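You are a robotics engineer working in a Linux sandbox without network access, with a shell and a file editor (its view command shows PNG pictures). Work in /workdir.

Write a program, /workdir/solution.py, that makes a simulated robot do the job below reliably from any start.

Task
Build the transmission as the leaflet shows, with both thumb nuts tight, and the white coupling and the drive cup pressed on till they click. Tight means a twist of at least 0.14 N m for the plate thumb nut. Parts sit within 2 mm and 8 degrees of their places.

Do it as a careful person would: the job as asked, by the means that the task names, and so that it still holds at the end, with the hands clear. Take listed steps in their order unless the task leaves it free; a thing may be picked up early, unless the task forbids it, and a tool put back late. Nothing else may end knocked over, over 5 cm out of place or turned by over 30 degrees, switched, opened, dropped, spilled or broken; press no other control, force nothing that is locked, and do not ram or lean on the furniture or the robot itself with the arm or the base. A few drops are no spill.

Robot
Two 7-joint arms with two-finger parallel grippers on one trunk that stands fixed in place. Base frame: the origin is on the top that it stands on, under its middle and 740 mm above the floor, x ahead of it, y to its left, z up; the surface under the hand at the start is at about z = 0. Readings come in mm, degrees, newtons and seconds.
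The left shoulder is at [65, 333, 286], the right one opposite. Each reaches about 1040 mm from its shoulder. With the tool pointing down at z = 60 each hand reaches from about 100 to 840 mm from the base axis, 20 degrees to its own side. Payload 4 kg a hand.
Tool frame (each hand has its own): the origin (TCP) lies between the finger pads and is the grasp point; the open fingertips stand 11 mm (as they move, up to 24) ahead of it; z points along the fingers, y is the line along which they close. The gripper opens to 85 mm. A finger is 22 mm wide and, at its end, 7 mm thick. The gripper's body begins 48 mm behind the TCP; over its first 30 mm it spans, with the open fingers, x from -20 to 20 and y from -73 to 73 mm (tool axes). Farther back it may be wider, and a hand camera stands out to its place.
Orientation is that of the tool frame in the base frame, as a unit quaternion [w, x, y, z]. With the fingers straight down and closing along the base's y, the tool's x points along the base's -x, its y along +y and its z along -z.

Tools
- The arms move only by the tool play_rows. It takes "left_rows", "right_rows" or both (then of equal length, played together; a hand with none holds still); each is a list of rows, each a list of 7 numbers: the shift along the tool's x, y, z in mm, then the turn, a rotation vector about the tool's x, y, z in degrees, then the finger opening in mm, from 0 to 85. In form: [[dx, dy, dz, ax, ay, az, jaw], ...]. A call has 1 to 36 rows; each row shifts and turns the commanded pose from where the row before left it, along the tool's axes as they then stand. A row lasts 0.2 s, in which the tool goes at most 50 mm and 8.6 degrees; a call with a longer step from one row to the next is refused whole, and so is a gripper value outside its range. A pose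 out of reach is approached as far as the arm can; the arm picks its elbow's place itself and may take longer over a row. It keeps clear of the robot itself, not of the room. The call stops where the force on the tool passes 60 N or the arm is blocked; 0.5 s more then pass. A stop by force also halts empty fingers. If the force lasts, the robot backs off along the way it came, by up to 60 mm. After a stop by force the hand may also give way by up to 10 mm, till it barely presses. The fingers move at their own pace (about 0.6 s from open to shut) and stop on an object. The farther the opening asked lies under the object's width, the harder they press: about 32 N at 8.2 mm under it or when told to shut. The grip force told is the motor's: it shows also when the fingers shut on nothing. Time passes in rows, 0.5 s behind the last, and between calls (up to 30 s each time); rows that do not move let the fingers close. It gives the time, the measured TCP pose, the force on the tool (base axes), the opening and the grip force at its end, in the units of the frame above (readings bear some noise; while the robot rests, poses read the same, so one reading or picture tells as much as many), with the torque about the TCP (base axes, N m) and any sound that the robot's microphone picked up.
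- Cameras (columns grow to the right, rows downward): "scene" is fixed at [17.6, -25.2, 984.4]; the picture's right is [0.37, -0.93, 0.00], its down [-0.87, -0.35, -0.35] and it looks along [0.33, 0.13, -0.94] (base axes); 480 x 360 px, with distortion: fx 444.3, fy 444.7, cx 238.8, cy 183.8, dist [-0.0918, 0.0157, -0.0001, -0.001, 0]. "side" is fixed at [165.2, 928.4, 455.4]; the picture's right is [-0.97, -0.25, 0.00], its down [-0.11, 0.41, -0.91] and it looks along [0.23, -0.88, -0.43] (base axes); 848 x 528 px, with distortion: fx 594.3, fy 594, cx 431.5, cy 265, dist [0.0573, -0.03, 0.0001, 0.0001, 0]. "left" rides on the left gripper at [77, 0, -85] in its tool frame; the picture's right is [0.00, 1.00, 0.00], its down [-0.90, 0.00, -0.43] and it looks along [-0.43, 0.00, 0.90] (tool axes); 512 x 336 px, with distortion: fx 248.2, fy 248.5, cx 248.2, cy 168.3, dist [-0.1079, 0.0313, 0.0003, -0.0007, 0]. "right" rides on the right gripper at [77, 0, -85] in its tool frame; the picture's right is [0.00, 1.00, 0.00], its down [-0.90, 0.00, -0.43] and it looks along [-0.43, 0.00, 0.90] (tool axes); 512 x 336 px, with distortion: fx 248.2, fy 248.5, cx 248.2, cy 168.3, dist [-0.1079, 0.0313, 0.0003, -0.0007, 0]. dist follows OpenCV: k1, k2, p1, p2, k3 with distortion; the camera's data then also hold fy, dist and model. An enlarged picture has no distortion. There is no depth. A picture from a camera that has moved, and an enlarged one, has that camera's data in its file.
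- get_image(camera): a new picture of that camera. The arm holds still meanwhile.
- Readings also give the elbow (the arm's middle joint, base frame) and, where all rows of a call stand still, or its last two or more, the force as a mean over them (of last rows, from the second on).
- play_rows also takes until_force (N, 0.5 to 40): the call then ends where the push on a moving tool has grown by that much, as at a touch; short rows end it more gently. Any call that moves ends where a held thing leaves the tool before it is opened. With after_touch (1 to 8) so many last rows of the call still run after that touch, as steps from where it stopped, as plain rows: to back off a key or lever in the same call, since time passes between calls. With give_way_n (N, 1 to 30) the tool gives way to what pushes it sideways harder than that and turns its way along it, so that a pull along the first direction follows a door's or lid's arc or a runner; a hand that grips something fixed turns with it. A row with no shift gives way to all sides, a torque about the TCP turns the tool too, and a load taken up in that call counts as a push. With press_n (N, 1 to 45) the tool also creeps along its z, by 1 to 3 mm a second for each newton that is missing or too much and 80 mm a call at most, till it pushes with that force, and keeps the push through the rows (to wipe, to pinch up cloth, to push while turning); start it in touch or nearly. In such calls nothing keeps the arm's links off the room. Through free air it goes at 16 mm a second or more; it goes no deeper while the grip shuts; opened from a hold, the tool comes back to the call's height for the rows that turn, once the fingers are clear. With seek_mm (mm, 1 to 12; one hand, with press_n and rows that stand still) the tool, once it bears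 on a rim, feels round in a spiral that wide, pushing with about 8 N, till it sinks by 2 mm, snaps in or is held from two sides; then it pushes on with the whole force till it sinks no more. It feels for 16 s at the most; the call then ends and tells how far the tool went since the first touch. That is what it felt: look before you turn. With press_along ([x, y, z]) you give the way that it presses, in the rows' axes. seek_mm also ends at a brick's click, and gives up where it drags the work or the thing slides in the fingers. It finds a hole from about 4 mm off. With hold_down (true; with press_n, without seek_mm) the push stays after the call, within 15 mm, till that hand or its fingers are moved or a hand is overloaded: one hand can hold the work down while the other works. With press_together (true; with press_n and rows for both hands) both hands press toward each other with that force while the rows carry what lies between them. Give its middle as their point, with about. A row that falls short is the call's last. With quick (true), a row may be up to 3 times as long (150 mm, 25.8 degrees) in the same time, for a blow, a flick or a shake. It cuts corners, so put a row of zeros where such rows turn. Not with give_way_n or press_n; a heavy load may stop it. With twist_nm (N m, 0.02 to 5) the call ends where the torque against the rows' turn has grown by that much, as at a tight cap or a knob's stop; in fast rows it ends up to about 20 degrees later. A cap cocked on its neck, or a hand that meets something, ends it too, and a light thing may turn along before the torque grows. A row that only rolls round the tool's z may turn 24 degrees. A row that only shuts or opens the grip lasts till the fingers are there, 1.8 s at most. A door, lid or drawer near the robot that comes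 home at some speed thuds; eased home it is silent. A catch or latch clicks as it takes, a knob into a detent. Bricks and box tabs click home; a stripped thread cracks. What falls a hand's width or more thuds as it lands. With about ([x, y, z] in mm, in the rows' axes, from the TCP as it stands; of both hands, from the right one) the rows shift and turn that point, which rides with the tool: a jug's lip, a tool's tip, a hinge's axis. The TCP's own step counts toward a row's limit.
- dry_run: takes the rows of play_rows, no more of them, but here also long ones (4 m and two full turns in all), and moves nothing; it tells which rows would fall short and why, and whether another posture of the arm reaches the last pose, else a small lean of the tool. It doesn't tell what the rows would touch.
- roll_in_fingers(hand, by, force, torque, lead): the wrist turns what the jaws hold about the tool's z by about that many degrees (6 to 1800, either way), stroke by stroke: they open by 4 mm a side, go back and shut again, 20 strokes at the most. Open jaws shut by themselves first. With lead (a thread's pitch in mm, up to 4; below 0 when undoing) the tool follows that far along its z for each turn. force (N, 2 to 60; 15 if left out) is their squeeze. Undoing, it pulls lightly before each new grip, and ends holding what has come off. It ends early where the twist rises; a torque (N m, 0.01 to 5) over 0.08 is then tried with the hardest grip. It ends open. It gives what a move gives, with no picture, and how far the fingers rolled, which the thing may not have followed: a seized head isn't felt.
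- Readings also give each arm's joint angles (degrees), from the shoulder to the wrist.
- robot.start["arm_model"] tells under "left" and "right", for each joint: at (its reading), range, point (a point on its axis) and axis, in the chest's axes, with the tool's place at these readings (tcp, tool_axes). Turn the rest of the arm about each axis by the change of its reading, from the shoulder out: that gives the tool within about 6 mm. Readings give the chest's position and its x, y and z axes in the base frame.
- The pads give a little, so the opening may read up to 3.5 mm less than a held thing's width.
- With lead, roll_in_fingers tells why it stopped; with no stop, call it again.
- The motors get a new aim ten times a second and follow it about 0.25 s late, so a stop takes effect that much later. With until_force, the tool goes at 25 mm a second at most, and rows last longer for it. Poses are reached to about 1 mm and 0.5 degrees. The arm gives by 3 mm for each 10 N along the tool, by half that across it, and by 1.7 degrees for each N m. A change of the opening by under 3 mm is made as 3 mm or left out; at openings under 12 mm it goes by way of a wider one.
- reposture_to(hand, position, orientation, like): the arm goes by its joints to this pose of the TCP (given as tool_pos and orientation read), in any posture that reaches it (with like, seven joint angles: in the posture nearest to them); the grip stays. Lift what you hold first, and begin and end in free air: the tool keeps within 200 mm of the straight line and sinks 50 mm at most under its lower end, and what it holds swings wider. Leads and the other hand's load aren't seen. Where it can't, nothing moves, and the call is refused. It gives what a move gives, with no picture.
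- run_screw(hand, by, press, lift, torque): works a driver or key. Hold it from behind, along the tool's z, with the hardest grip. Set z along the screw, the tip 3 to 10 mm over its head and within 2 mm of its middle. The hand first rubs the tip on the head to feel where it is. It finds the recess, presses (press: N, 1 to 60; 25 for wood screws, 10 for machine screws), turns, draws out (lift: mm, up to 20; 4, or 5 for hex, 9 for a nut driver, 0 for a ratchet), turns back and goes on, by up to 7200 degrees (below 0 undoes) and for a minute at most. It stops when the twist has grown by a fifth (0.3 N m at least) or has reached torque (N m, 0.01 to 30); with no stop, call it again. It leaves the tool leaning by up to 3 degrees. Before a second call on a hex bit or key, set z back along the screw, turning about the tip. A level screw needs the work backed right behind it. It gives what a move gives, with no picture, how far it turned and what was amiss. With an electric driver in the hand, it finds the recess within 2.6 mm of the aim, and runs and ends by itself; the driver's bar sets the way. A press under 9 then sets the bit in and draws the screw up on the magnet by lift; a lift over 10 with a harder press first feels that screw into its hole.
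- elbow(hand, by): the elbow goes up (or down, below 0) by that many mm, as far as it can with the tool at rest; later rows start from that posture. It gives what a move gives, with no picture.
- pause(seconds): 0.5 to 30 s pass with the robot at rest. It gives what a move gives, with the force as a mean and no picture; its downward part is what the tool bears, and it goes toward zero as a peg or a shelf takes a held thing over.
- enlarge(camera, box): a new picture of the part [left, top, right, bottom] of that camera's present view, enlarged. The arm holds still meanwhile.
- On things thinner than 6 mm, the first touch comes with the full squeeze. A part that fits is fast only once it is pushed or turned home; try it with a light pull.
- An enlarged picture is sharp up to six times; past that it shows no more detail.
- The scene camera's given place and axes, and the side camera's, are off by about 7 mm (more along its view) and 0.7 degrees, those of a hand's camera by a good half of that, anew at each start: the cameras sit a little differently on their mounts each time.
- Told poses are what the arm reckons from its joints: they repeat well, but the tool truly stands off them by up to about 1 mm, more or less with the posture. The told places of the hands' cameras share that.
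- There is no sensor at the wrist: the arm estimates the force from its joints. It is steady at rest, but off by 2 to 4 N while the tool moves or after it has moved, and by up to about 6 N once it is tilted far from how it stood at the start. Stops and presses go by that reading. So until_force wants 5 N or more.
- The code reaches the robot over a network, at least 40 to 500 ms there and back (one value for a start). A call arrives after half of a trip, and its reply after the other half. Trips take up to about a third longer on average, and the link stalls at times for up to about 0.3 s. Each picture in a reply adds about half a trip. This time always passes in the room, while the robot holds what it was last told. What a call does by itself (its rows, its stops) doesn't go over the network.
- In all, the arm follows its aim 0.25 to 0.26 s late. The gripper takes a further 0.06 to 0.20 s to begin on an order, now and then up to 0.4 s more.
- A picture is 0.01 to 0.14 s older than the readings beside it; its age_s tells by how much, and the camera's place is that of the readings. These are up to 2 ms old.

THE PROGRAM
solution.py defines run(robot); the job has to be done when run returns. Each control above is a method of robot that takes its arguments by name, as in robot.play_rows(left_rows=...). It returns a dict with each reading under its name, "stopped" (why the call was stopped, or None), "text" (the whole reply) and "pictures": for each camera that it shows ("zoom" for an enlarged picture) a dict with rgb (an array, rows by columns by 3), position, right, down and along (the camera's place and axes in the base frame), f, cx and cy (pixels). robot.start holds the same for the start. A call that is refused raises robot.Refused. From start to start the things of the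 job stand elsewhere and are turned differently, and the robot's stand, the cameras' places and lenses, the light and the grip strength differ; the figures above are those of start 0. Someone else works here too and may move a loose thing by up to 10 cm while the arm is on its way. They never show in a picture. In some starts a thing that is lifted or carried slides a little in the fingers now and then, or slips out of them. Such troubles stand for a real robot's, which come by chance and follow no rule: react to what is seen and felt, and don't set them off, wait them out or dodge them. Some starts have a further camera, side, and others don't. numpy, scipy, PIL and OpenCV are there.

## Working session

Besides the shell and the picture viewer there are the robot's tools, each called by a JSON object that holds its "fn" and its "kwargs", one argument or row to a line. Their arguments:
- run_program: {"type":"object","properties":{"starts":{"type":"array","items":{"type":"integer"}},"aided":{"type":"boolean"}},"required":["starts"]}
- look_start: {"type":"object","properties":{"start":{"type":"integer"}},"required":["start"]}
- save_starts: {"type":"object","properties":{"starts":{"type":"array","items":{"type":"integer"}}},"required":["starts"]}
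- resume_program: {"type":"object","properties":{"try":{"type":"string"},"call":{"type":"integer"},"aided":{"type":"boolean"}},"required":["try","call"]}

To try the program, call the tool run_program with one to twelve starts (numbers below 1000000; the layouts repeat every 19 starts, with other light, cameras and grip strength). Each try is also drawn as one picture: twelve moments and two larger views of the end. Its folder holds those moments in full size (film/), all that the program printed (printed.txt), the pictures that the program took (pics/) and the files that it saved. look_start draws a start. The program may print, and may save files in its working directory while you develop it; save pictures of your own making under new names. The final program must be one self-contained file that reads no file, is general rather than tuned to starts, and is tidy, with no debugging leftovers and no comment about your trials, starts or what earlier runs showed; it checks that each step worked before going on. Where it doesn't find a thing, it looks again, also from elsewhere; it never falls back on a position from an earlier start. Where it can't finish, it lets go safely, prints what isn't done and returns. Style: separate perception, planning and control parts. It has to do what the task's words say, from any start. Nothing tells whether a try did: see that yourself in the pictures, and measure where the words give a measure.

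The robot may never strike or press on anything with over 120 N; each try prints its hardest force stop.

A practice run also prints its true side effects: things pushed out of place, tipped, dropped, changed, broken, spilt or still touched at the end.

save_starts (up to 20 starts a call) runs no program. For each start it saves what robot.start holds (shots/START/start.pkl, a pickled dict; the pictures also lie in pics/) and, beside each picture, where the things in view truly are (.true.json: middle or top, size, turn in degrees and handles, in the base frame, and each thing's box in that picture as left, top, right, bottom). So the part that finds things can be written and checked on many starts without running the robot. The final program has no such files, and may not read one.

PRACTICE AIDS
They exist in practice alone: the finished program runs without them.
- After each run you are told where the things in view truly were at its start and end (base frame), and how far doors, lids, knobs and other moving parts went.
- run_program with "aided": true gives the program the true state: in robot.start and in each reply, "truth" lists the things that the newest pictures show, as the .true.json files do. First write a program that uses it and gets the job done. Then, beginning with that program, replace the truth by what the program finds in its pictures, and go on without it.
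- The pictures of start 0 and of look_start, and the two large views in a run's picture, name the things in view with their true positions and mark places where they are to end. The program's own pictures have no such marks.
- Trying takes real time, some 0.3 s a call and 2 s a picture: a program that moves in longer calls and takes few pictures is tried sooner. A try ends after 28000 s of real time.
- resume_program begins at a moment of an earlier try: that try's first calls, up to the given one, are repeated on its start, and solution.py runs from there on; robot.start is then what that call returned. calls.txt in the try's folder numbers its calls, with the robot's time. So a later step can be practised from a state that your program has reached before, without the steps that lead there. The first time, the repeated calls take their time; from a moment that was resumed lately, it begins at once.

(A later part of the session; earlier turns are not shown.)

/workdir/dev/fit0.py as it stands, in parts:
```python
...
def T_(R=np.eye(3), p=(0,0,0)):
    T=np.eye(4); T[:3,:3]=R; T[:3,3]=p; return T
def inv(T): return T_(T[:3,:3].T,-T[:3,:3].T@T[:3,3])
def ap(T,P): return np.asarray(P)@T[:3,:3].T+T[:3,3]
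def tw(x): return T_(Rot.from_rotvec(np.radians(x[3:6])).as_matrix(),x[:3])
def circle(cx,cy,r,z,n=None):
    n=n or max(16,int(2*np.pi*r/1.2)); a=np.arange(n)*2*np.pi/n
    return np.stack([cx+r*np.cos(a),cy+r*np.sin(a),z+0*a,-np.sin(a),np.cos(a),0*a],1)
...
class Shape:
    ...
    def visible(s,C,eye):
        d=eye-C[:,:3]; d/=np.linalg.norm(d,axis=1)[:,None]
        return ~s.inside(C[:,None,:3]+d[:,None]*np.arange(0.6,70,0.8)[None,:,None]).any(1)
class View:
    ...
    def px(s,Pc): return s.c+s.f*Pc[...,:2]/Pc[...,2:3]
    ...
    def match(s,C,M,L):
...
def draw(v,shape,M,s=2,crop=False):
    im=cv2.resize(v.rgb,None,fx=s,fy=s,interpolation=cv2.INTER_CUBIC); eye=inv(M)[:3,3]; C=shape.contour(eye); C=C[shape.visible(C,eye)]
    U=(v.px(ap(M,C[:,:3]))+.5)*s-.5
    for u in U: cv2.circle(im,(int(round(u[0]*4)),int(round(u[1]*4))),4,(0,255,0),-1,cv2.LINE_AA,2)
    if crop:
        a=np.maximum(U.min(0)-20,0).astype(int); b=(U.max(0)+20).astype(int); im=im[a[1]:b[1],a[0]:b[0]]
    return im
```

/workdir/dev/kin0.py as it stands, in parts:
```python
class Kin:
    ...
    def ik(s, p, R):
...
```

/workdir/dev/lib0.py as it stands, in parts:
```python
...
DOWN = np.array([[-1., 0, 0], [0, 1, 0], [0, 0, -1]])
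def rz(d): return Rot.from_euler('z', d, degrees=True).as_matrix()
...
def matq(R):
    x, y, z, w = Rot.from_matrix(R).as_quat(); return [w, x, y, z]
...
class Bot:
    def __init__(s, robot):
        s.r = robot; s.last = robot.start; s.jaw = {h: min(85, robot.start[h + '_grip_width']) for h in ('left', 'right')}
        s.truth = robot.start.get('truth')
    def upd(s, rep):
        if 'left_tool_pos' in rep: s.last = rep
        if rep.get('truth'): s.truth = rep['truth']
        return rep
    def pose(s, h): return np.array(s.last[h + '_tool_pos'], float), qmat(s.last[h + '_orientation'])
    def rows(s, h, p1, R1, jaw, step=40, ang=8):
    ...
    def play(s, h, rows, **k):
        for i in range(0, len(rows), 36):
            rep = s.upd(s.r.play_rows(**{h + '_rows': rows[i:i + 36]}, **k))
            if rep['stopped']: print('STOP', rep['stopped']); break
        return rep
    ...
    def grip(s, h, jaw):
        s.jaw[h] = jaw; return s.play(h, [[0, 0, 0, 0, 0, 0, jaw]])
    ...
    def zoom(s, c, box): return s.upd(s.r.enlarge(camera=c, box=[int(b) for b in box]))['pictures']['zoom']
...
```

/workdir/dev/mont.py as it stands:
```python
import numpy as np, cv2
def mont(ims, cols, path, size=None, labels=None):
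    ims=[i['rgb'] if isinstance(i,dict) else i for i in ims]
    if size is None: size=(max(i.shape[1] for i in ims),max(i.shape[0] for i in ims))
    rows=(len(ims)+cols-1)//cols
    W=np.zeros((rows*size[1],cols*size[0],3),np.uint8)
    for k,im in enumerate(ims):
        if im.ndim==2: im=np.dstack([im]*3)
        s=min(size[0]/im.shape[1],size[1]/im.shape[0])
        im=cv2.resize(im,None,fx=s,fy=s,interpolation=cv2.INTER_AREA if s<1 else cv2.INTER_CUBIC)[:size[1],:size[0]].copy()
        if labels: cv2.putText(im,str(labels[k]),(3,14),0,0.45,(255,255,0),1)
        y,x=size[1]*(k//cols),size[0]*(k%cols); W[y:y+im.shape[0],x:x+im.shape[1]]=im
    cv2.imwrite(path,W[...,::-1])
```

View /tmp/a.png

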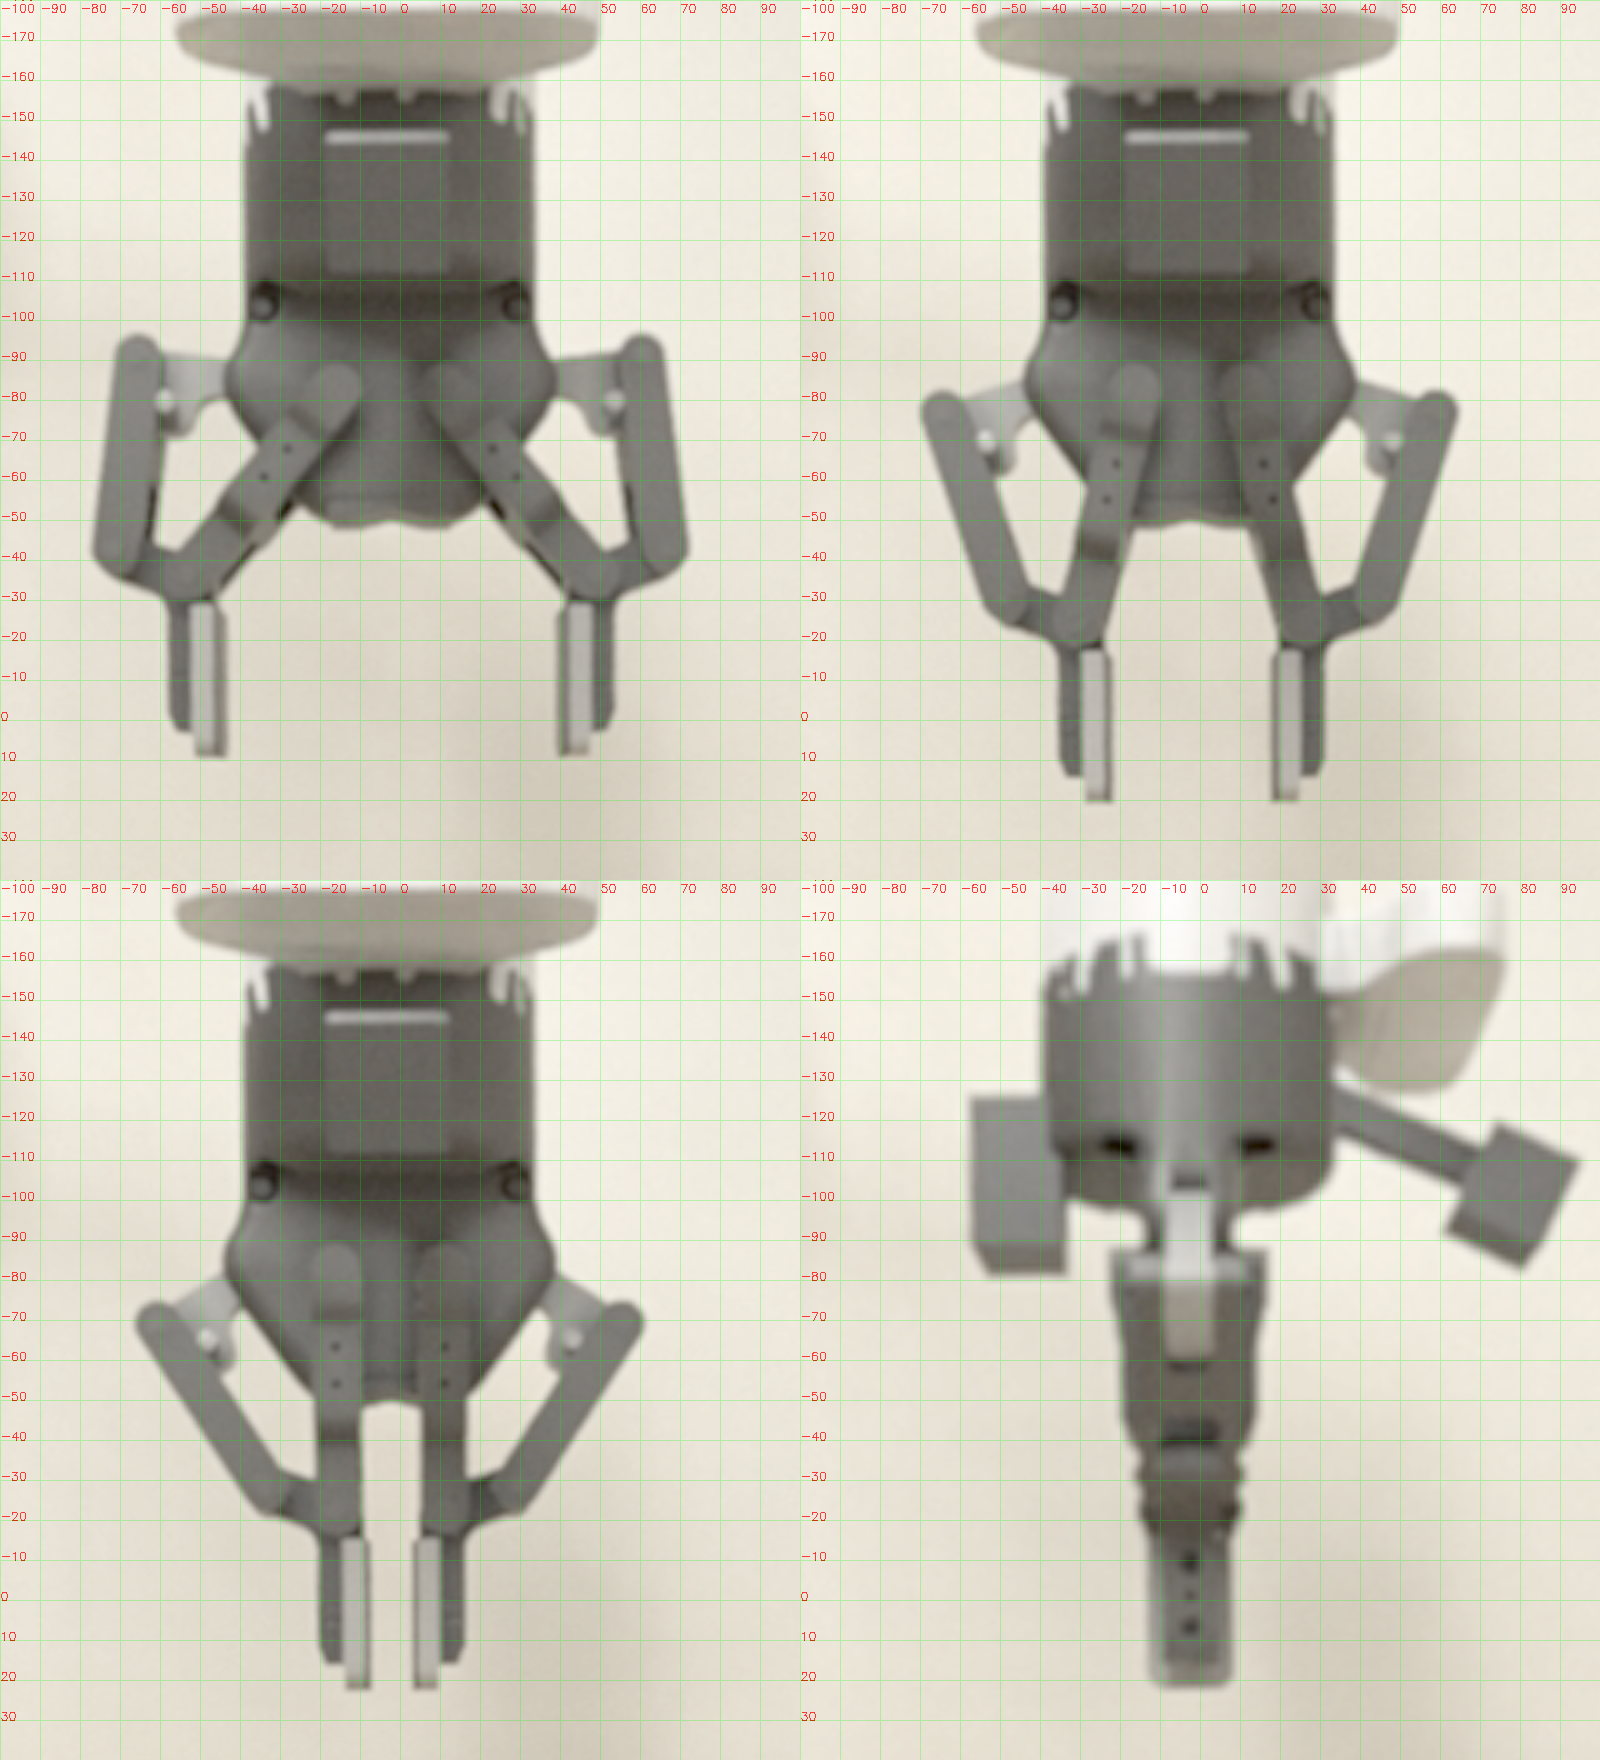

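```bash
cd /workdir; cat > dev/g2.py <<'E'
import pickle,sys
sys.path.insert(0,'/workdir/dev')
from fit0 import *
from mont import mont
o=pickle.load(open('/workdir/runs/007_start0/pics.pkl','rb'))
o5=pickle.load(open('/workdir/runs/005_start0/pics.pkl','rb'))
eye=[pickle.load(open(f'/tmp/eye{h}.pkl','rb')) for h in (0,1)]
def rev(cyls,rims,bores=()):
    return Shape([circle(0,0,r,z,max(20,int(r*5))) for r,z in rims],[(0,0,*c) for c in cyls],(),[(0,0,*c) for c in bores])
def gear(R,H):
    return rev([(3.9,1.2,H-1.2),(6,8,36),(R,14,28)],[(2.7,H),(3.9,H-1.2),(6,36),(3.9,36),(6,28),(R,28),(R,14),(3.9,1.2)])
S=dict(large=(gear(24.5,56),[376,227,7]),small=(gear(12.5,56),[530,352,0]),idler=(gear(16.5,48),[178,469,0]),
 sleeve=(rev([(8,0,31)],[(8,0),(8,31),(3.6,31)]),[205,227,7]),
 bear=(rev([(11,0,7)],[(11,0),(11,7),(9.5,7),(6,7),(5,7)]),[296,263,14]),
 nut=(rev([(10,0,13)],[(10,0),(10,13),(3.2,13)]),[184,85,0]),
 coup=(rev([(8,0,10),(5,10,14)],[(8,0),(8,10),(5,14),(4.2,15),(8,4),(8,6)]),[242,47,0]),
 cup=(rev([(9,0,21)],[(9,0),(9,21),(6.5,21)]),[318,-175,7]))
def vv(n):
    v=View(o[n]); v.T=v.T@tw(eye[1 if n[:-1] in('small','idler') else 0]); return v
if __name__=='__main__':
    ims=[]
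    for k,(sh,p) in S.items():
        for j in (0,2):
            v=vv(f'{k}{j}'); ims.append(draw(v,sh,inv(v.T)@T_(p=p),2,True))
    mont(ims,6,'/tmp/a.png',(330,420))
    mont([o['pole0'],o['pole1']],2,'/tmp/b.png')
E
python3 dev/g2.py
```

```text
(no output)
```

View /tmp/a.png

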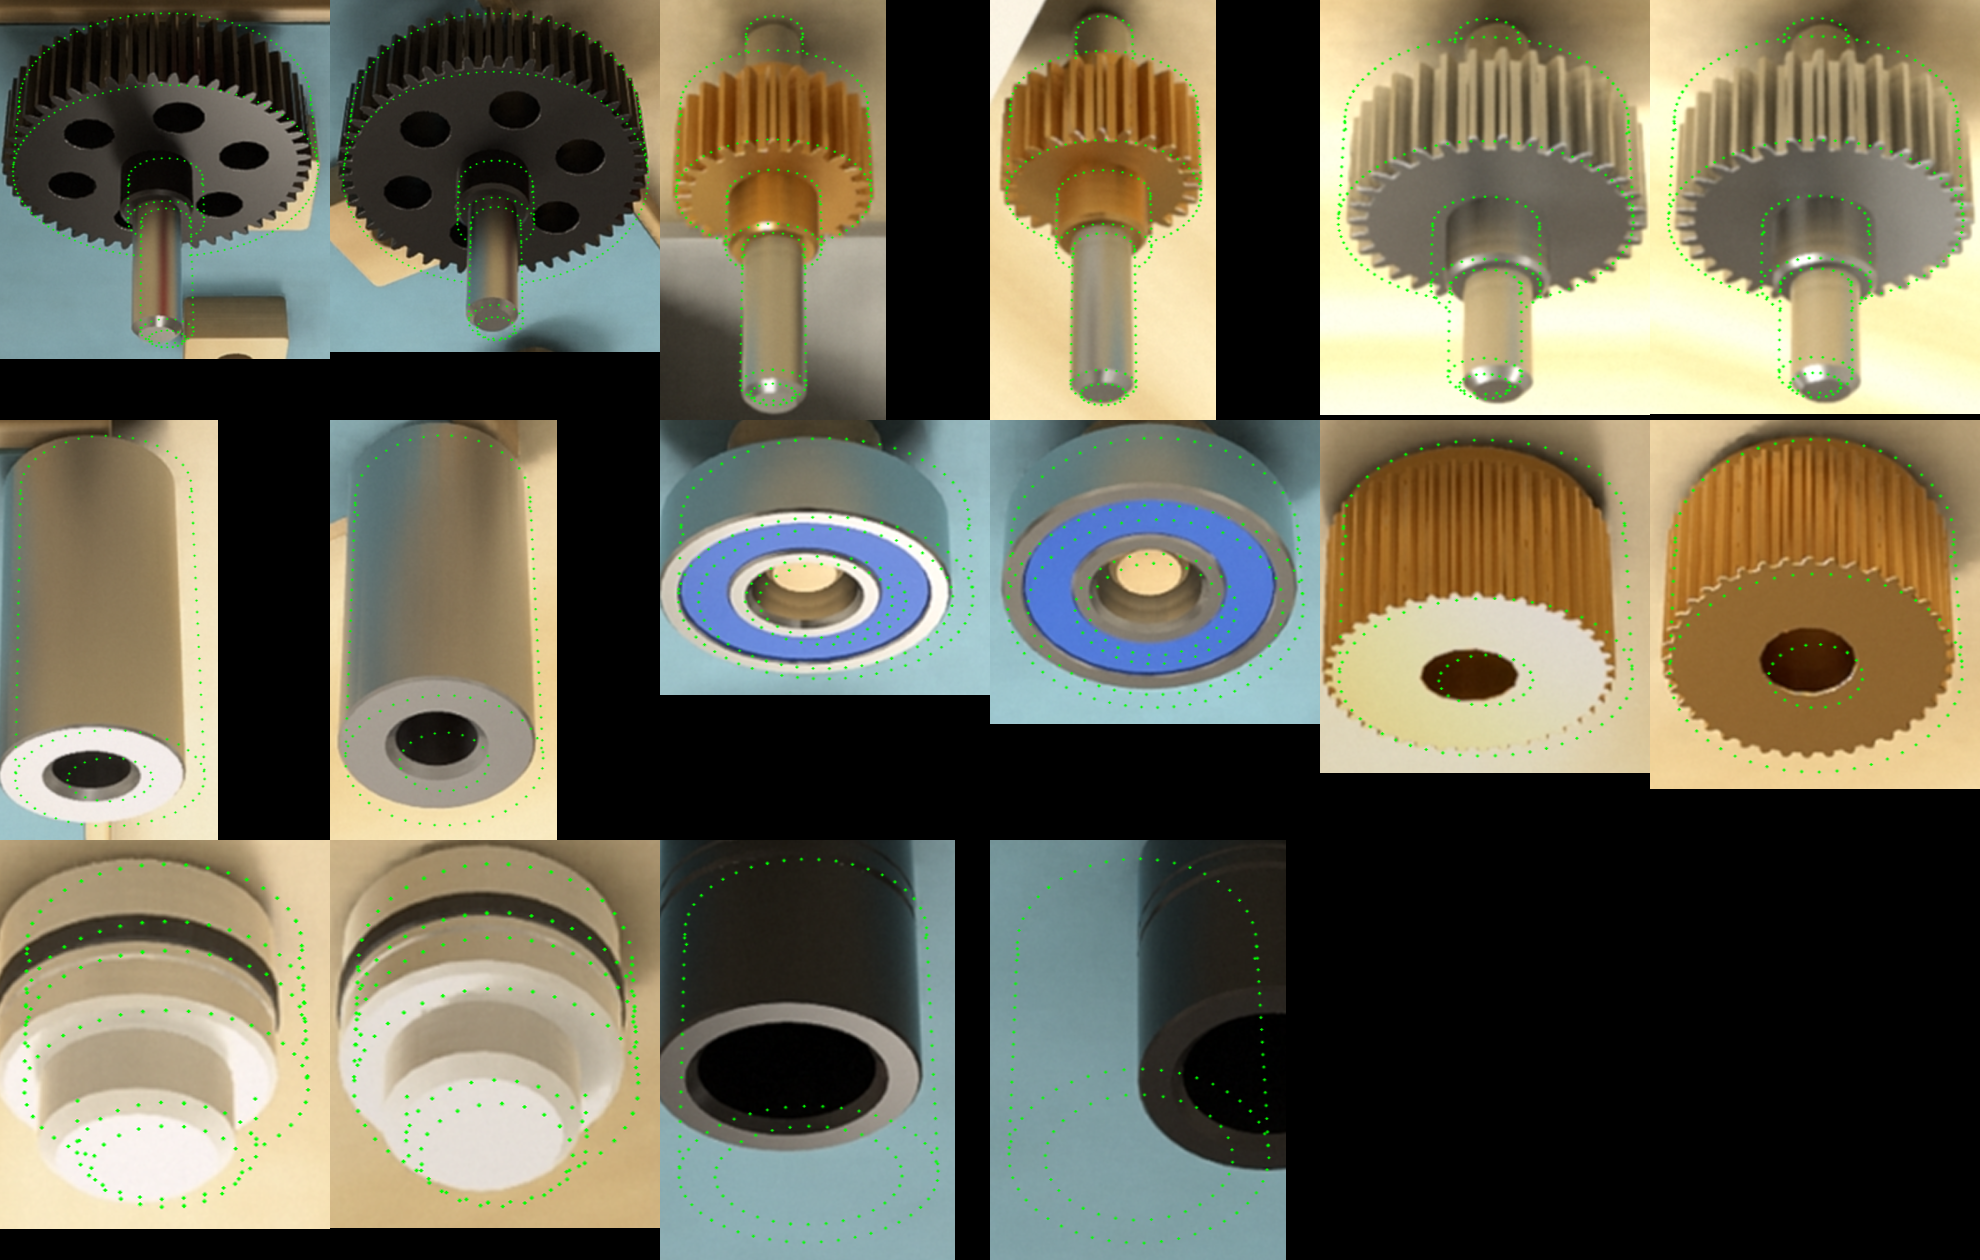

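View /tmp/b.png

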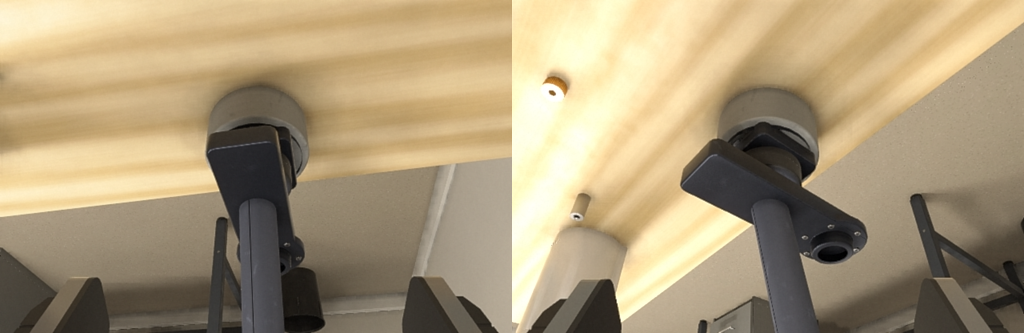

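```bash
cd /workdir; cat > dev/g3.py <<'E'
from g2 import *
np.set_printoptions(precision=2,suppress=True,linewidth=150)
def rev2(cyls,rims,bores=()):
    s=Shape([circle(0,0,r,z,60) for r,z in rims],[(0,0,*c) for c in cyls],(),[(0,0,*c) for c in bores])
    def contour(eye):
        out=[s.curves]
        for cx,cy,r,z0,z1 in s.cyls:
            d=math.hypot(*eye[:2])
            for sg in (-1,1):
                a=math.atan2(eye[1],eye[0])+sg*math.acos(min(1,r/d)); x,y=r*math.cos(a),r*math.sin(a); t=np.linspace(z0,z1,14)[1:-1]
                out.append(np.stack([x+0*t,y+0*t,t,0*t,0*t,1+0*t],1))
        return np.vstack(out)
    s.contour=contour; return s
def gear(H):
    return lambda rs,rt,c,rh,zh,R,z1,z0: rev2([(rs,1.2,H-c),(rh,10,zh),(R,z0,z1)],[(rt,H),(rs,H-c),(rh,zh),(rh,z1),(R,z1),(R,z0),(rs,1.2)])
M=dict(large=(gear(56),[3.8,2.6,1.2,5.7,35,24.7,28,16],[376,227,7]),small=(gear(56),[3.8,2.6,1.2,5.7,35,12.7,28,16],[530,352,0]),idler=(gear(48),[3.8,2.6,1.2,5.7,35,16.7,28,16],[178,469,0]),
 sleeve=(lambda R,r,r2:rev2([(R,0,31)],[(R,0),(R,31),(r,31),(r2,30)],[(r,25,31)]),[7.6,4,3.3],[205,227,7]),
 bear=(lambda R,a,b,c:rev2([(R,0,7)],[(R,0),(R,7),(a,7),(b,7),(c,7)]),[11,9.4,5.7,4.4],[296,263,14]),
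 nut=(lambda R,r:rev2([(R,1,13)],[(R,1),(R,13),(r,13)]),[10,3.2],[184,85,0]),
 coup=(lambda R,z1,r,z2,rt,a,b:rev2([(R,0,z1),(r,z1,z2)],[(R,0),(R,z1),(r,z2),(rt,15),(R,a),(R,b)]),[8,9.5,5.3,14,4.3,4,6],[242,47,0]),
 cup=(lambda R,H,r,r2:rev2([(R,0,H)],[(R,0),(R,H),(r,H),(r2,H-1)],[(r,10,H)]),[9,20,6.8,6],[313,-181,7]))
ims=[]
for k,(mk,g,p) in M.items():
    g=np.array(g,float); V=[vv(f'{k}{j}') for j in range(3) if f'{k}{j}' in o]; P=[np.array(p,float) for v in V]
    for i,v in enumerate(V):
        best=(-1,)
        sh=mk(*g); Mx=inv(v.T)@T_(p=P[i]); e=inv(Mx)[:3,3]; C=sh.contour(e); C=C[sh.visible(C,e)]
        for rng,st in ((10 if k=='cup' else 3,.5),):
            for dx in np.arange(-rng,rng+.1,st):
                for dy in np.arange(-rng,rng+.1,st):
                    s=v.match(C,inv(v.T)@T_(p=np.array(p)+[dx,dy,0]),2)[2].mean()
                    if s>best[0]: best=(s,np.array(p)+[dx,dy,0])
        P[i]=best[1]
    for L in (6,4,4,3,3,2,2):
        sh=mk(*g); D=[]
        for v,p_ in zip(V,P):
            Mx=inv(v.T)@T_(p=p_); e=inv(Mx)[:3,3]; C=sh.contour(e); vis=sh.visible(C,e); D.append((e,vis,*v.match(C[vis],Mx,L)))
        def res(x):
            s2=mk(*(g+x[:len(g)])); out=[x[:len(g)]*.3]
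            for i,(v,p_,(e,vis,q,nn,w)) in enumerate(zip(V,P,D)):
                out.append(w*((v.px(ap(inv(v.T)@T_(p=p_+[*x[len(g)+2*i:][:2],0]),s2.contour(e)[vis][:,:3]))-q)*nn).sum(1))
            return np.concatenate(out)
        x=least_squares(res,np.zeros(len(g)+2*len(V)),loss='cauchy',f_scale=.7).x; g=g+x[:len(g)]; P=[p_+[*x[len(g)+2*i:][:2],0] for i,p_ in enumerate(P)]
    print(k,g,*P)
    for j in (0,2): ims.append(draw(V[j],mk(*g),inv(V[j].T)@T_(p=P[j]),2,True))
mont(ims,6,'/tmp/a.png',(300,340))
E
cd dev; python3 g3.py; cd ..; python3 - <<'E'
import sys,pickle,numpy as np
sys.path.insert(0,'dev')
from fit0 import *
o=pickle.load(open('runs/007_start0/pics.pkl','rb'))
def tri(obs):
    A=np.zeros((3,3));b=np.zeros(3)
    for pic,uv in obs:
        d=pic['along']+pic['right']*(uv[0]-pic['cx'])/pic['f']+pic['down']*(uv[1]-pic['cy'])/pic['f']; d/=np.linalg.norm(d); Mx=np.eye(3)-np.outer(d,d); A+=Mx; b+=Mx@pic['position']
    return np.linalg.solve(A,b).round()
for n,a,b in (('corner',(207,147),(681-512,184)),('corner2',(274,143),(714-512,151)),('pole foot',(260,205),(772-512,205)),('ped',(259,122),(768-512,125))): print(n,tri([(o['pole0'],a),(o['pole1'],b)]))
E
```

```text
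large [ 3.76  2.65  1.09  5.77 34.52 24.8  27.29 15.31] [377.46 225.73   7.  ] [377.47 226.64   7.  ] [377.93 226.47   7.  ]
small [ 3.8   2.6   1.08  5.7  35.41 12.96 26.91 16.65] [529.91 349.83   0.  ] [530.13 350.86   0.  ] [530.03 351.49   0.  ]
idler [ 3.72  2.57  1.15  5.72 35.61 16.9  27.06 16.71] [176.91 467.71   0.  ] [177.36 467.74   0.  ] [177.32 467.45   0.  ]
sleeve [7.76 4.15 3.33] [206.56 226.53   7.  ] [206.33 226.66   7.  ] [206.92 226.58   7.  ]
bear [10.73  9.44  5.55  4.43] [297.57 262.28  14.  ] [297.44 262.73  14.  ] [297.92 262.44  14.  ]
nut [9.96 3.19] [185.11  84.37   0.  ] [184.86  84.55   0.  ] [185.65  84.64   0.  ]
coup [ 7.96  9.36  5.49 13.89  4.49  3.92  5.75] [243.67  46.35   0.  ] [243.82  46.54   0.  ] [243.75  46.91   0.  ]
cup [ 8.9  20.81  6.73  5.94] [ 319.45 -186.78    7.  ] [ 319.27 -186.71    7.  ] [ 319.74 -186.36    7.  ]
corner [ 73.  25. 102.]
corner2 [ 74. -26. 107.]
pole foot [ -3.  -3. 102.]
ped [ 2. -2. -6.]
```

View /tmp/a.png

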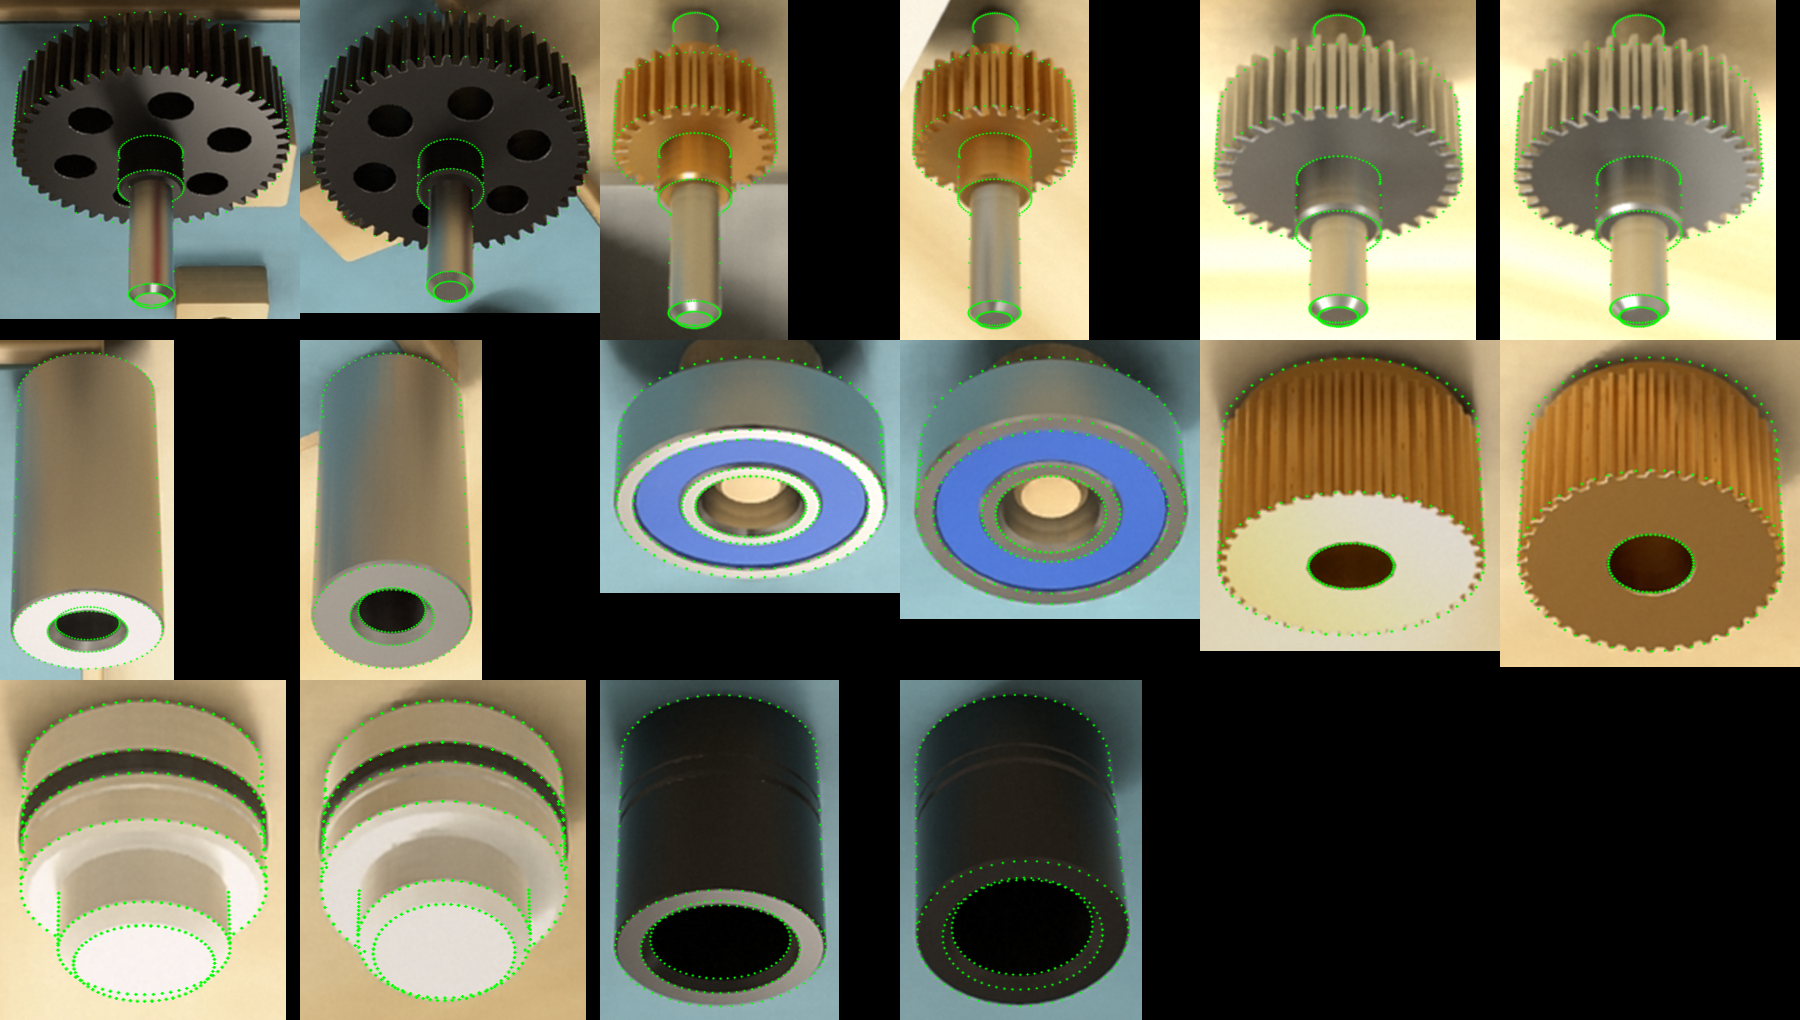

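```bash
cd /workdir; cat dev/lib0.py dev/kin0.py - > solution.py <<'E'
def run(robot):
    b = Bot(robot); K={h:Kin(robot.start,h) for h in ('left','right')}
    def go(h,p,R):
        s=K[h].ik(np.array(p,float),R); t=b.last['t']
        rep=b.upd(robot.reposture_to(hand=h,position=[float(v) for v in p],orientation=[float(v) for v in matq(R)],like=[float(v) for v in s[0]]))
    def st(n,h='right'): print(n,b.last['t'],b.last[h+'_tool_pos'],b.last[h+'_orientation'],b.last[h+'_ft_force'],b.last[h+'_grip_width'],b.last['stopped'])
    for box in ([200,100,290,190],[200,100,260,220],[0,0,512,336],[200,100,400,140],[200,100,240,126]):
        z=b.zoom('right',box); print(box,z['rgb'].shape,z['f'],z['cx'],z['cy'])
    go('right',[250,-60,120],rz(180)@DOWN); st('go')
    for i in range(3): b.play('right',[[0,0,0,0,0,0,85]]); st('zero')
    for i in range(6): b.play('right',[[.2,0,0,0,0,0,85]]); st('x.2')
    for i in range(4): b.play('right',[[-.3,.3,0,0,0,0,85]]); st('xy')
    b.play('right',[[40,0,0,0,0,0,85]]); st('x40')
    for i in range(2): b.play('right',[[0,0,0,0,0,0,85]]); st('zero')
    b.play('right',[[-40,0,0,0,0,0,85]]); st('x-40')
    b.play('right',[[0,0,0,0,0,0,85]]); st('zero')
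    b.play('right',[[0,0,20,0,0,0,85]]*3); st('z60')
    for w in (85,50,22,10,0):
        b.grip('right',w); st('grip')
        rep=b.play('right',[[0,0,2,0,0,0,w]]*30,until_force=6); st('touch')
        b.upd(robot.pause(seconds=.5)); st('pause')
        rep2=b.play('right',[[0,0,0,0,0,0,w]]*2); st('zero')
        b.play('right',[[0,0,1,0,0,0,w]]); st('z1')
        b.play('right',[[0,0,-10,0,0,0,w]]*2); st('up')
    print(rep['text'])
    rep=b.play('right',[[0,0,0,0,0,0,0]]*10,press_n=10); print(rep['text'][-900:]); st('press')
    b.play('right',[[0,0,-10,0,0,0,0]]*3); st('up')
    print(robot.dry_run(right_rows=[[-250,250,0,0,0,0,0]])['text'][:600])
E

```

```text
(no output)
```

{"fn": "run_program", "kwargs": {
  "starts": [19],
  "aided": true
}}

```text
start 19: the program ran to its end; ended at 76 s after 58 calls; force stops 0; side effects: none; picture: runs/008_start19/film.png
truly, at the start (base frame, mm): transmission base middle [336.0, 82.0, 35.0], turned -87.0 degrees; sealed bearing middle [296.0, 375.0, 18.0], turned -90.0 degrees; sealed bearing middle [296.0, 319.0, 18.0], turned -90.0 degrees; sealed bearing middle [296.0, 263.0, 18.0], turned -90.0 degrees; sealed bearing middle [244.0, 375.0, 18.0], turned -90.0 degrees; sealed bearing middle [244.0, 319.0, 18.0], turned -90.0 degrees; sealed bearing middle [244.0, 263.0, 18.0], turned -90.0 degrees; small gear middle [530.0, 352.0, 28.0], turned -75.0 degrees; idler gear middle [178.0, 469.0, 24.0], turned 87.0 degrees; large gear middle [376.0, 227.0, 35.0], turned -164.0 degrees; pillar sleeve middle [205.0, 227.0, 23.0], turned 164.0 degrees; pillar sleeve middle [105.0, 228.0, 16.0], turned 18.0 degrees; upper plate middle [398.0, -151.0, 19.0], turned -90.0 degrees; plate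 thumb nut middle [205.0, -18.0, 7.0], turned 27.0 degrees; plate thumb nut middle [184.0, 85.0, 7.0], turned -22.0 degrees; motor coupling middle [242.0, 47.0, 8.0], turned 118.0 degrees
truly, at the end (base frame, mm): transmission base middle [336.0, 82.0, 35.0], turned -87.0 degrees; sealed bearing middle [296.0, 375.0, 18.0], turned -90.0 degrees; sealed bearing middle [296.0, 319.0, 18.0], turned -90.0 degrees; sealed bearing middle [296.0, 263.0, 18.0], turned -90.0 degrees; sealed bearing middle [244.0, 375.0, 18.0], turned -90.0 degrees; sealed bearing middle [244.0, 319.0, 18.0], turned -90.0 degrees; sealed bearing middle [244.0, 263.0, 18.0], turned -90.0 degrees; small gear middle [530.0, 352.0, 28.0], turned -75.0 degrees; idler gear middle [178.0, 469.0, 24.0], turned 87.0 degrees; large gear middle [376.0, 227.0, 35.0], turned -164.0 degrees; pillar sleeve middle [205.0, 227.0, 23.0], turned 164.0 degrees; pillar sleeve middle [105.0, 228.0, 16.0], turned 18.0 degrees; upper plate middle [398.0, -151.0, 19.0], turned -90.0 degrees; plate thumb nut middle [205.0, -18.0, 7.0], turned 27.0 degrees; plate thumb nut middle [184.0, 85.0, 7.0], turned -22.0 degrees; motor coupling middle [242.0, 47.0, 8.0], turned 118.0 degrees
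s on the row's line, as far along as the tool got
pause 68.8 [249.7, -61.2, 30.9] [-0.002, 1.0, 0.001, -0.001] [-0.8, -0.5, -1.6] 0.0 None
zero 69.9 [249.7, -61.1, 30.9] [-0.002, 1.0, 0.001, -0.001] [-0.9, -0.6, -1.3] 0.0 None
z1 70.8 [249.7, -61.1, 30.9] [-0.002, 1.0, 0.001, 0.0] [-1.1, -0.8, 1.1] 0.0 None
up 71.9 [250.0, -61.1, 50.6] [-0.003, 1.0, 0.001, 0.0] [-1.4, 0.2, -1.6] 0.0 None
t: 67.6
left_tool_pos: [382.7, 386.2, 306.8]
left_orientation: [0.0, -0.001, 1.0, 0.0]
left_ft_force: [0.0, 0.0, -0.1]
left_ft_torque: [0.01, 0.0, 0.0]
left_grip_width: 85.2
left_grasp_force: 0.1
left_joint angles: [63.7, 21.4, 98.8, 104.6, -21.4, 79.6, -140.2]
left_elbow: [141.9, 192.9, 675.0]
right_tool_pos: [249.7, -61.2, 30.9]
right_orientation: [-0.002, 1.0, 0.001, -0.001]
right_ft_force: [-0.9, -0.6, -1.0]
right_ft_torque: [0.15, 0.06, -0.13]
right_grip_width: 0.0
right_grasp_force: 29.7
right_joint angles: [54.7, 33.0, 0.4, 128.6, -1.2, 18.2, -53.1]
right_elbow: [197.0, -145.9, 639.2]
right joints allow a turn about the tool's z of: [190.0, -300.0]
chest position: [-0.2, 0.0, 285.7]
chest axes: [[1.0, 0.0, 0.0], [0.0, 1.0, 0.0], [0.0, 0.0, 1.0]]
stopped in row 12 (right hand): the force on the tool changed by as much as was asked; the commanded pose now lies on the row's line, as far along as the tool got
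t: 74.7
left_tool_pos: [382.7, 386.2, 306.8]
left_orientation: [0.0, -0.001, 1.0, 0.0]
left_ft_force: [0.1, -0.1, 0.1]
left_mean force: [0.02, -0.03, 0.0]
left_ft_torque: [0.03, 0.01, 0.01]
left_grip_width: 85.2
left_grasp_force: 0.1
left_joint angles: [63.7, 21.4, 98.8, 104.6, -21.4, 79.6, -140.2]
left_elbow: [141.9, 192.9, 675.0]
right_tool_pos: [249.4, -61.5, 31.0]
right_orientation: [-0.003, 1.0, 0.001, 0.0]
right_ft_force: [-2.1, -1.2, 11.0]
right_mean force: [-1.55, -0.67, 5.17]
right_ft_torque: [-0.25, 0.03, -0.05]
right_grip_width: 0.0
right_grasp_force: 29.8
right_joint angles: [54.8, 32.9, 0.5, 128.8, -1.4, 18.1, -53.0]
right_elbow: [196.0, -146.1, 638.9]
right joints allow a turn about the tool's z of: [190.0, -300.0]
chest position: [-0.2, 0.0, 285.7]
chest axes: [[1.0, 0.0, 0.0001], [0.0, 1.0, 0.0], [-0.0001, 0.0, 1.0]]
press 74.7 [249.4, -61.5, 31.0] [-0.003, 1.0, 0.001, 0.0] [-2.1, -1.2, 11.0] 0.0 None
up 75.9 [249.7, -61.4, 55.5] [-0.002, 1.0, 0.001, 0.0] [0.0, 0.4, -0.7] 0.0 None
right hand would fall short: row 1 (row 1: joint 4 at its end (1 is at the shoulder); short by 252.0 mm and 0.0 degrees; no clear posture reaches the last pose from here)
```

```bash
cd /workdir; cat runs/008*/printed.txt | grep -v -E "^(left_|chest)"
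```

```text
[200, 100, 290, 190] (333, 512, 3) 909.4 267.7 253.0
[200, 100, 260, 220] (333, 512, 3) 681.9 306.5 189.7
[0, 0, 512, 336] (333, 512, 3) 223.1 247.6 166.9
[200, 100, 400, 140] (333, 512, 3) 610.7 119.8 289.5
[200, 100, 240, 126] (333, 512, 3) 3092.2 610.5 860.6
go 11.7 [250.2, -59.8, 120.2] [-0.001, 1.0, 0.001, -0.002] [0.5, 2.4, 0.5] 85.2 None
zero 12.6 [250.2, -59.8, 120.2] [-0.001, 1.0, 0.001, -0.002] [0.5, 2.4, 0.5] 85.2 None
zero 13.4 [250.2, -59.8, 120.2] [-0.001, 1.0, 0.001, -0.002] [0.5, 2.5, 0.6] 85.2 None
zero 14.3 [250.2, -59.8, 120.2] [-0.001, 1.0, 0.001, -0.002] [0.5, 2.4, 0.6] 85.2 None
x.2 15.1 [250.2, -59.8, 120.2] [-0.001, 1.0, 0.001, -0.002] [0.5, 2.4, 0.5] 85.2 None
x.2 16.0 [250.2, -59.8, 120.2] [-0.001, 1.0, 0.001, -0.002] [0.5, 2.4, 0.5] 85.2 None
x.2 16.8 [250.2, -59.8, 120.2] [-0.001, 1.0, 0.001, -0.002] [0.5, 2.4, 0.6] 85.2 None
x.2 17.7 [250.2, -59.8, 120.2] [-0.001, 1.0, 0.001, -0.002] [0.4, 2.4, 0.6] 85.2 None
x.2 18.6 [251.4, -60.1, 120.2] [-0.001, 1.0, 0.001, -0.002] [0.7, 1.0, 0.1] 85.2 None
x.2 19.5 [250.8, -60.3, 120.5] [-0.001, 1.0, 0.001, -0.002] [0.4, 1.3, -0.1] 85.2 None
xy 20.4 [250.8, -60.3, 120.5] [-0.001, 1.0, 0.001, -0.002] [0.4, 1.3, -0.1] 85.2 None
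xy 21.2 [250.8, -60.3, 120.4] [-0.001, 1.0, 0.001, -0.002] [0.4, 1.3, -0.1] 85.2 None
xy 22.1 [250.0, -60.6, 120.1] [-0.001, 1.0, 0.001, -0.002] [-1.5, 1.3, -1.6] 85.2 None
xy 23.0 [250.1, -60.5, 120.1] [-0.001, 1.0, 0.001, -0.002] [-1.4, 1.3, -1.5] 85.2 None
x40 24.0 [290.9, -61.3, 119.8] [-0.001, 1.0, 0.001, -0.002] [0.2, -1.7, -1.1] 85.2 None
zero 24.9 [290.2, -61.4, 119.8] [-0.001, 1.0, 0.001, -0.002] [0.0, -1.4, -1.0] 85.2 None
zero 25.8 [290.3, -61.4, 119.8] [-0.001, 1.0, 0.001, -0.002] [0.0, -1.5, -1.0] 85.2 None
x-40 26.7 [249.5, -61.5, 120.0] [-0.001, 1.0, 0.0, 0.0] [-0.3, 0.4, -1.9] 85.2 None
zero 27.5 [249.9, -61.4, 119.8] [-0.001, 1.0, 0.001, -0.002] [0.0, 0.4, -1.9] 85.2 None
z60 28.8 [249.5, -61.6, 59.9] [0.0, 1.0, 0.001, -0.002] [-0.6, 1.2, -1.4] 85.2 None
grip 29.7 [249.6, -61.4, 60.3] [-0.001, 1.0, 0.001, -0.001] [-0.6, 1.4, -1.4] 85.2 None
STOP stopped in row 23 (right hand): the force on the tool changed by as much as was asked; the commanded pose now lies on the row's line, as far along as the tool got
touch 35.1 [249.9, -61.1, 17.8] [0.0, 1.0, 0.001, -0.001] [-1.1, -2.2, -1.0] 85.2 stopped in row 23 (right hand): the force on the tool changed by as much as was asked; the commanded pose now lies on the row's line, as far along as the tool got
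pause 36.3 [250.0, -61.1, 17.9] [-0.001, 1.0, 0.001, -0.001] [-1.1, -2.3, -1.1] 85.2 None
zero 37.4 [250.0, -61.1, 17.9] [-0.001, 1.0, 0.001, -0.001] [-0.9, -2.4, -1.2] 85.2 None
z1 38.3 [250.0, -61.0, 17.7] [0.0, 1.0, 0.001, -0.001] [-1.0, -2.1, 1.1] 85.2 None
up 39.3 [250.0, -61.5, 37.3] [-0.002, 1.0, 0.001, -0.001] [-0.7, 0.9, -2.8] 85.2 None
grip 40.6 [250.0, -61.4, 37.3] [-0.002, 1.0, 0.001, -0.001] [-0.7, 0.8, -2.9] 50.0 None
STOP stopped in row 7 (right hand): the force on the tool changed by as much as was asked; the commanded pose now lies on the row's line, as far along as the tool got
touch 42.7 [250.0, -60.8, 28.2] [-0.001, 1.0, 0.001, -0.001] [-2.3, 0.0, -1.0] 50.4 stopped in row 7 (right hand): the force on the tool changed by as much as was asked; the commanded pose now lies on the row's line, as far along as the tool got
pause 43.9 [250.1, -60.8, 28.2] [-0.001, 1.0, 0.001, -0.001] [-2.2, -0.1, -1.4] 50.4 None
zero 44.9 [250.1, -60.8, 28.2] [-0.001, 1.0, 0.001, -0.001] [-2.2, -0.1, -1.4] 50.4 None
z1 45.8 [250.1, -60.7, 28.1] [-0.001, 1.0, 0.001, -0.001] [-2.4, -0.1, 0.8] 50.4 None
up 46.9 [249.8, -61.0, 46.9] [-0.002, 1.0, 0.001, -0.001] [-0.2, 0.8, -1.6] 50.4 None
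grip 48.2 [249.7, -61.1, 46.9] [-0.002, 1.0, 0.001, -0.001] [-0.2, 0.7, -1.7] 22.0 None
STOP stopped in row 10 (right hand): the force on the tool changed by as much as was asked; the commanded pose now lies on the row's line, as far along as the tool got
touch 51.0 [249.9, -60.9, 31.2] [-0.001, 1.0, 0.001, -0.001] [-0.3, -1.4, -0.8] 22.4 stopped in row 10 (right hand): the force on the tool changed by as much as was asked; the commanded pose now lies on the row's line, as far along as the tool got
pause 52.1 [249.9, -60.9, 31.2] [-0.002, 1.0, 0.001, -0.001] [-0.4, -1.6, -1.1] 22.4 None
zero 53.2 [249.9, -60.9, 31.2] [-0.002, 1.0, 0.001, -0.001] [-0.3, -1.5, -1.1] 22.4 None
z1 54.1 [249.9, -60.8, 31.2] [-0.001, 1.0, 0.001, -0.001] [-0.7, -1.6, 1.4] 22.4 None
up 55.1 [249.7, -61.1, 50.1] [-0.002, 1.0, 0.001, -0.001] [-0.1, 0.5, -3.3] 22.4 None
grip 56.2 [249.7, -61.0, 49.9] [-0.002, 1.0, 0.001, -0.001] [-0.2, 0.5, -3.1] 10.0 None
STOP stopped in row 12 (right hand): the force on the tool changed by as much as was asked; the commanded pose now lies on the row's line, as far along as the tool got
touch 59.2 [249.6, -61.3, 31.3] [-0.002, 1.0, 0.001, -0.001] [-0.7, -0.4, 0.9] 10.4 stopped in row 12 (right hand): the force on the tool changed by as much as was asked; the commanded pose now lies on the row's line, as far along as the tool got
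pause 60.4 [249.6, -61.2, 31.3] [-0.002, 1.0, 0.001, -0.001] [-0.7, -0.5, 0.6] 10.4 None
zero 61.5 [249.6, -61.2, 31.3] [-0.002, 1.0, 0.001, -0.001] [-0.6, -0.5, 0.7] 10.4 None
z1 62.3 [249.6, -61.2, 31.3] [-0.002, 1.0, 0.001, -0.001] [-0.9, -0.7, 3.2] 10.4 None
up 63.4 [250.0, -61.4, 50.8] [-0.002, 1.0, 0.001, -0.001] [-1.1, -1.1, -0.9] 10.4 None
grip 64.5 [250.1, -61.4, 50.8] [-0.002, 1.0, 0.001, -0.001] [-1.2, -1.2, -0.9] 0.0 None
STOP stopped in row 12 (right hand): the force on the tool changed by as much as was asked; the commanded pose now lies on the row's line, as far along as the tool got
touch 67.6 [249.7, -61.2, 30.9] [-0.002, 1.0, 0.001, -0.001] [-0.9, -0.6, -1.0] 0.0 stopped in row 12 (right hand): the force on the tool changed by as much as was asked; the commanded pose now lies on the row's line, as far along as the tool got
pause 68.8 [249.7, -61.2, 30.9] [-0.002, 1.0, 0.001, -0.001] [-0.8, -0.5, -1.6] 0.0 None
zero 69.9 [249.7, -61.1, 30.9] [-0.002, 1.0, 0.001, -0.001] [-0.9, -0.6, -1.3] 0.0 None
z1 70.8 [249.7, -61.1, 30.9] [-0.002, 1.0, 0.001, 0.0] [-1.1, -0.8, 1.1] 0.0 None
up 71.9 [250.0, -61.1, 50.6] [-0.003, 1.0, 0.001, 0.0] [-1.4, 0.2, -1.6] 0.0 None
t: 67.6
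right_tool_pos: [249.7, -61.2, 30.9]
right_orientation: [-0.002, 1.0, 0.001, -0.001]
right_ft_force: [-0.9, -0.6, -1.0]
right_ft_torque: [0.15, 0.06, -0.13]
right_grip_width: 0.0
right_grasp_force: 29.7
right_joint angles: [54.7, 33.0, 0.4, 128.6, -1.2, 18.2, -53.1]
right_elbow: [197.0, -145.9, 639.2]
right joints allow a turn about the tool's z of: [190.0, -300.0]
stopped in row 12 (right hand): the force on the tool changed by as much as was asked; the commanded pose now lies on the row's line, as far along as the tool got
t: 74.7
right_tool_pos: [249.4, -61.5, 31.0]
right_orientation: [-0.003, 1.0, 0.001, 0.0]
right_ft_force: [-2.1, -1.2, 11.0]
right_mean force: [-1.55, -0.67, 5.17]
right_ft_torque: [-0.25, 0.03, -0.05]
right_grip_width: 0.0
right_grasp_force: 29.8
right_joint angles: [54.8, 32.9, 0.5, 128.8, -1.4, 18.1, -53.0]
right_elbow: [196.0, -146.1, 638.9]
right joints allow a turn about the tool's z of: [190.0, -300.0]
press 74.7 [249.4, -61.5, 31.0] [-0.003, 1.0, 0.001, 0.0] [-2.1, -1.2, 11.0] 0.0 None
up 75.9 [249.7, -61.4, 55.5] [-0.002, 1.0, 0.001, 0.0] [0.0, 0.4, -0.7] 0.0 None
right hand would fall short: row 1 (row 1: joint 4 at its end (1 is at the shoulder); short by 252.0 mm and 0.0 degrees; no clear posture reaches the last pose from here)
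```

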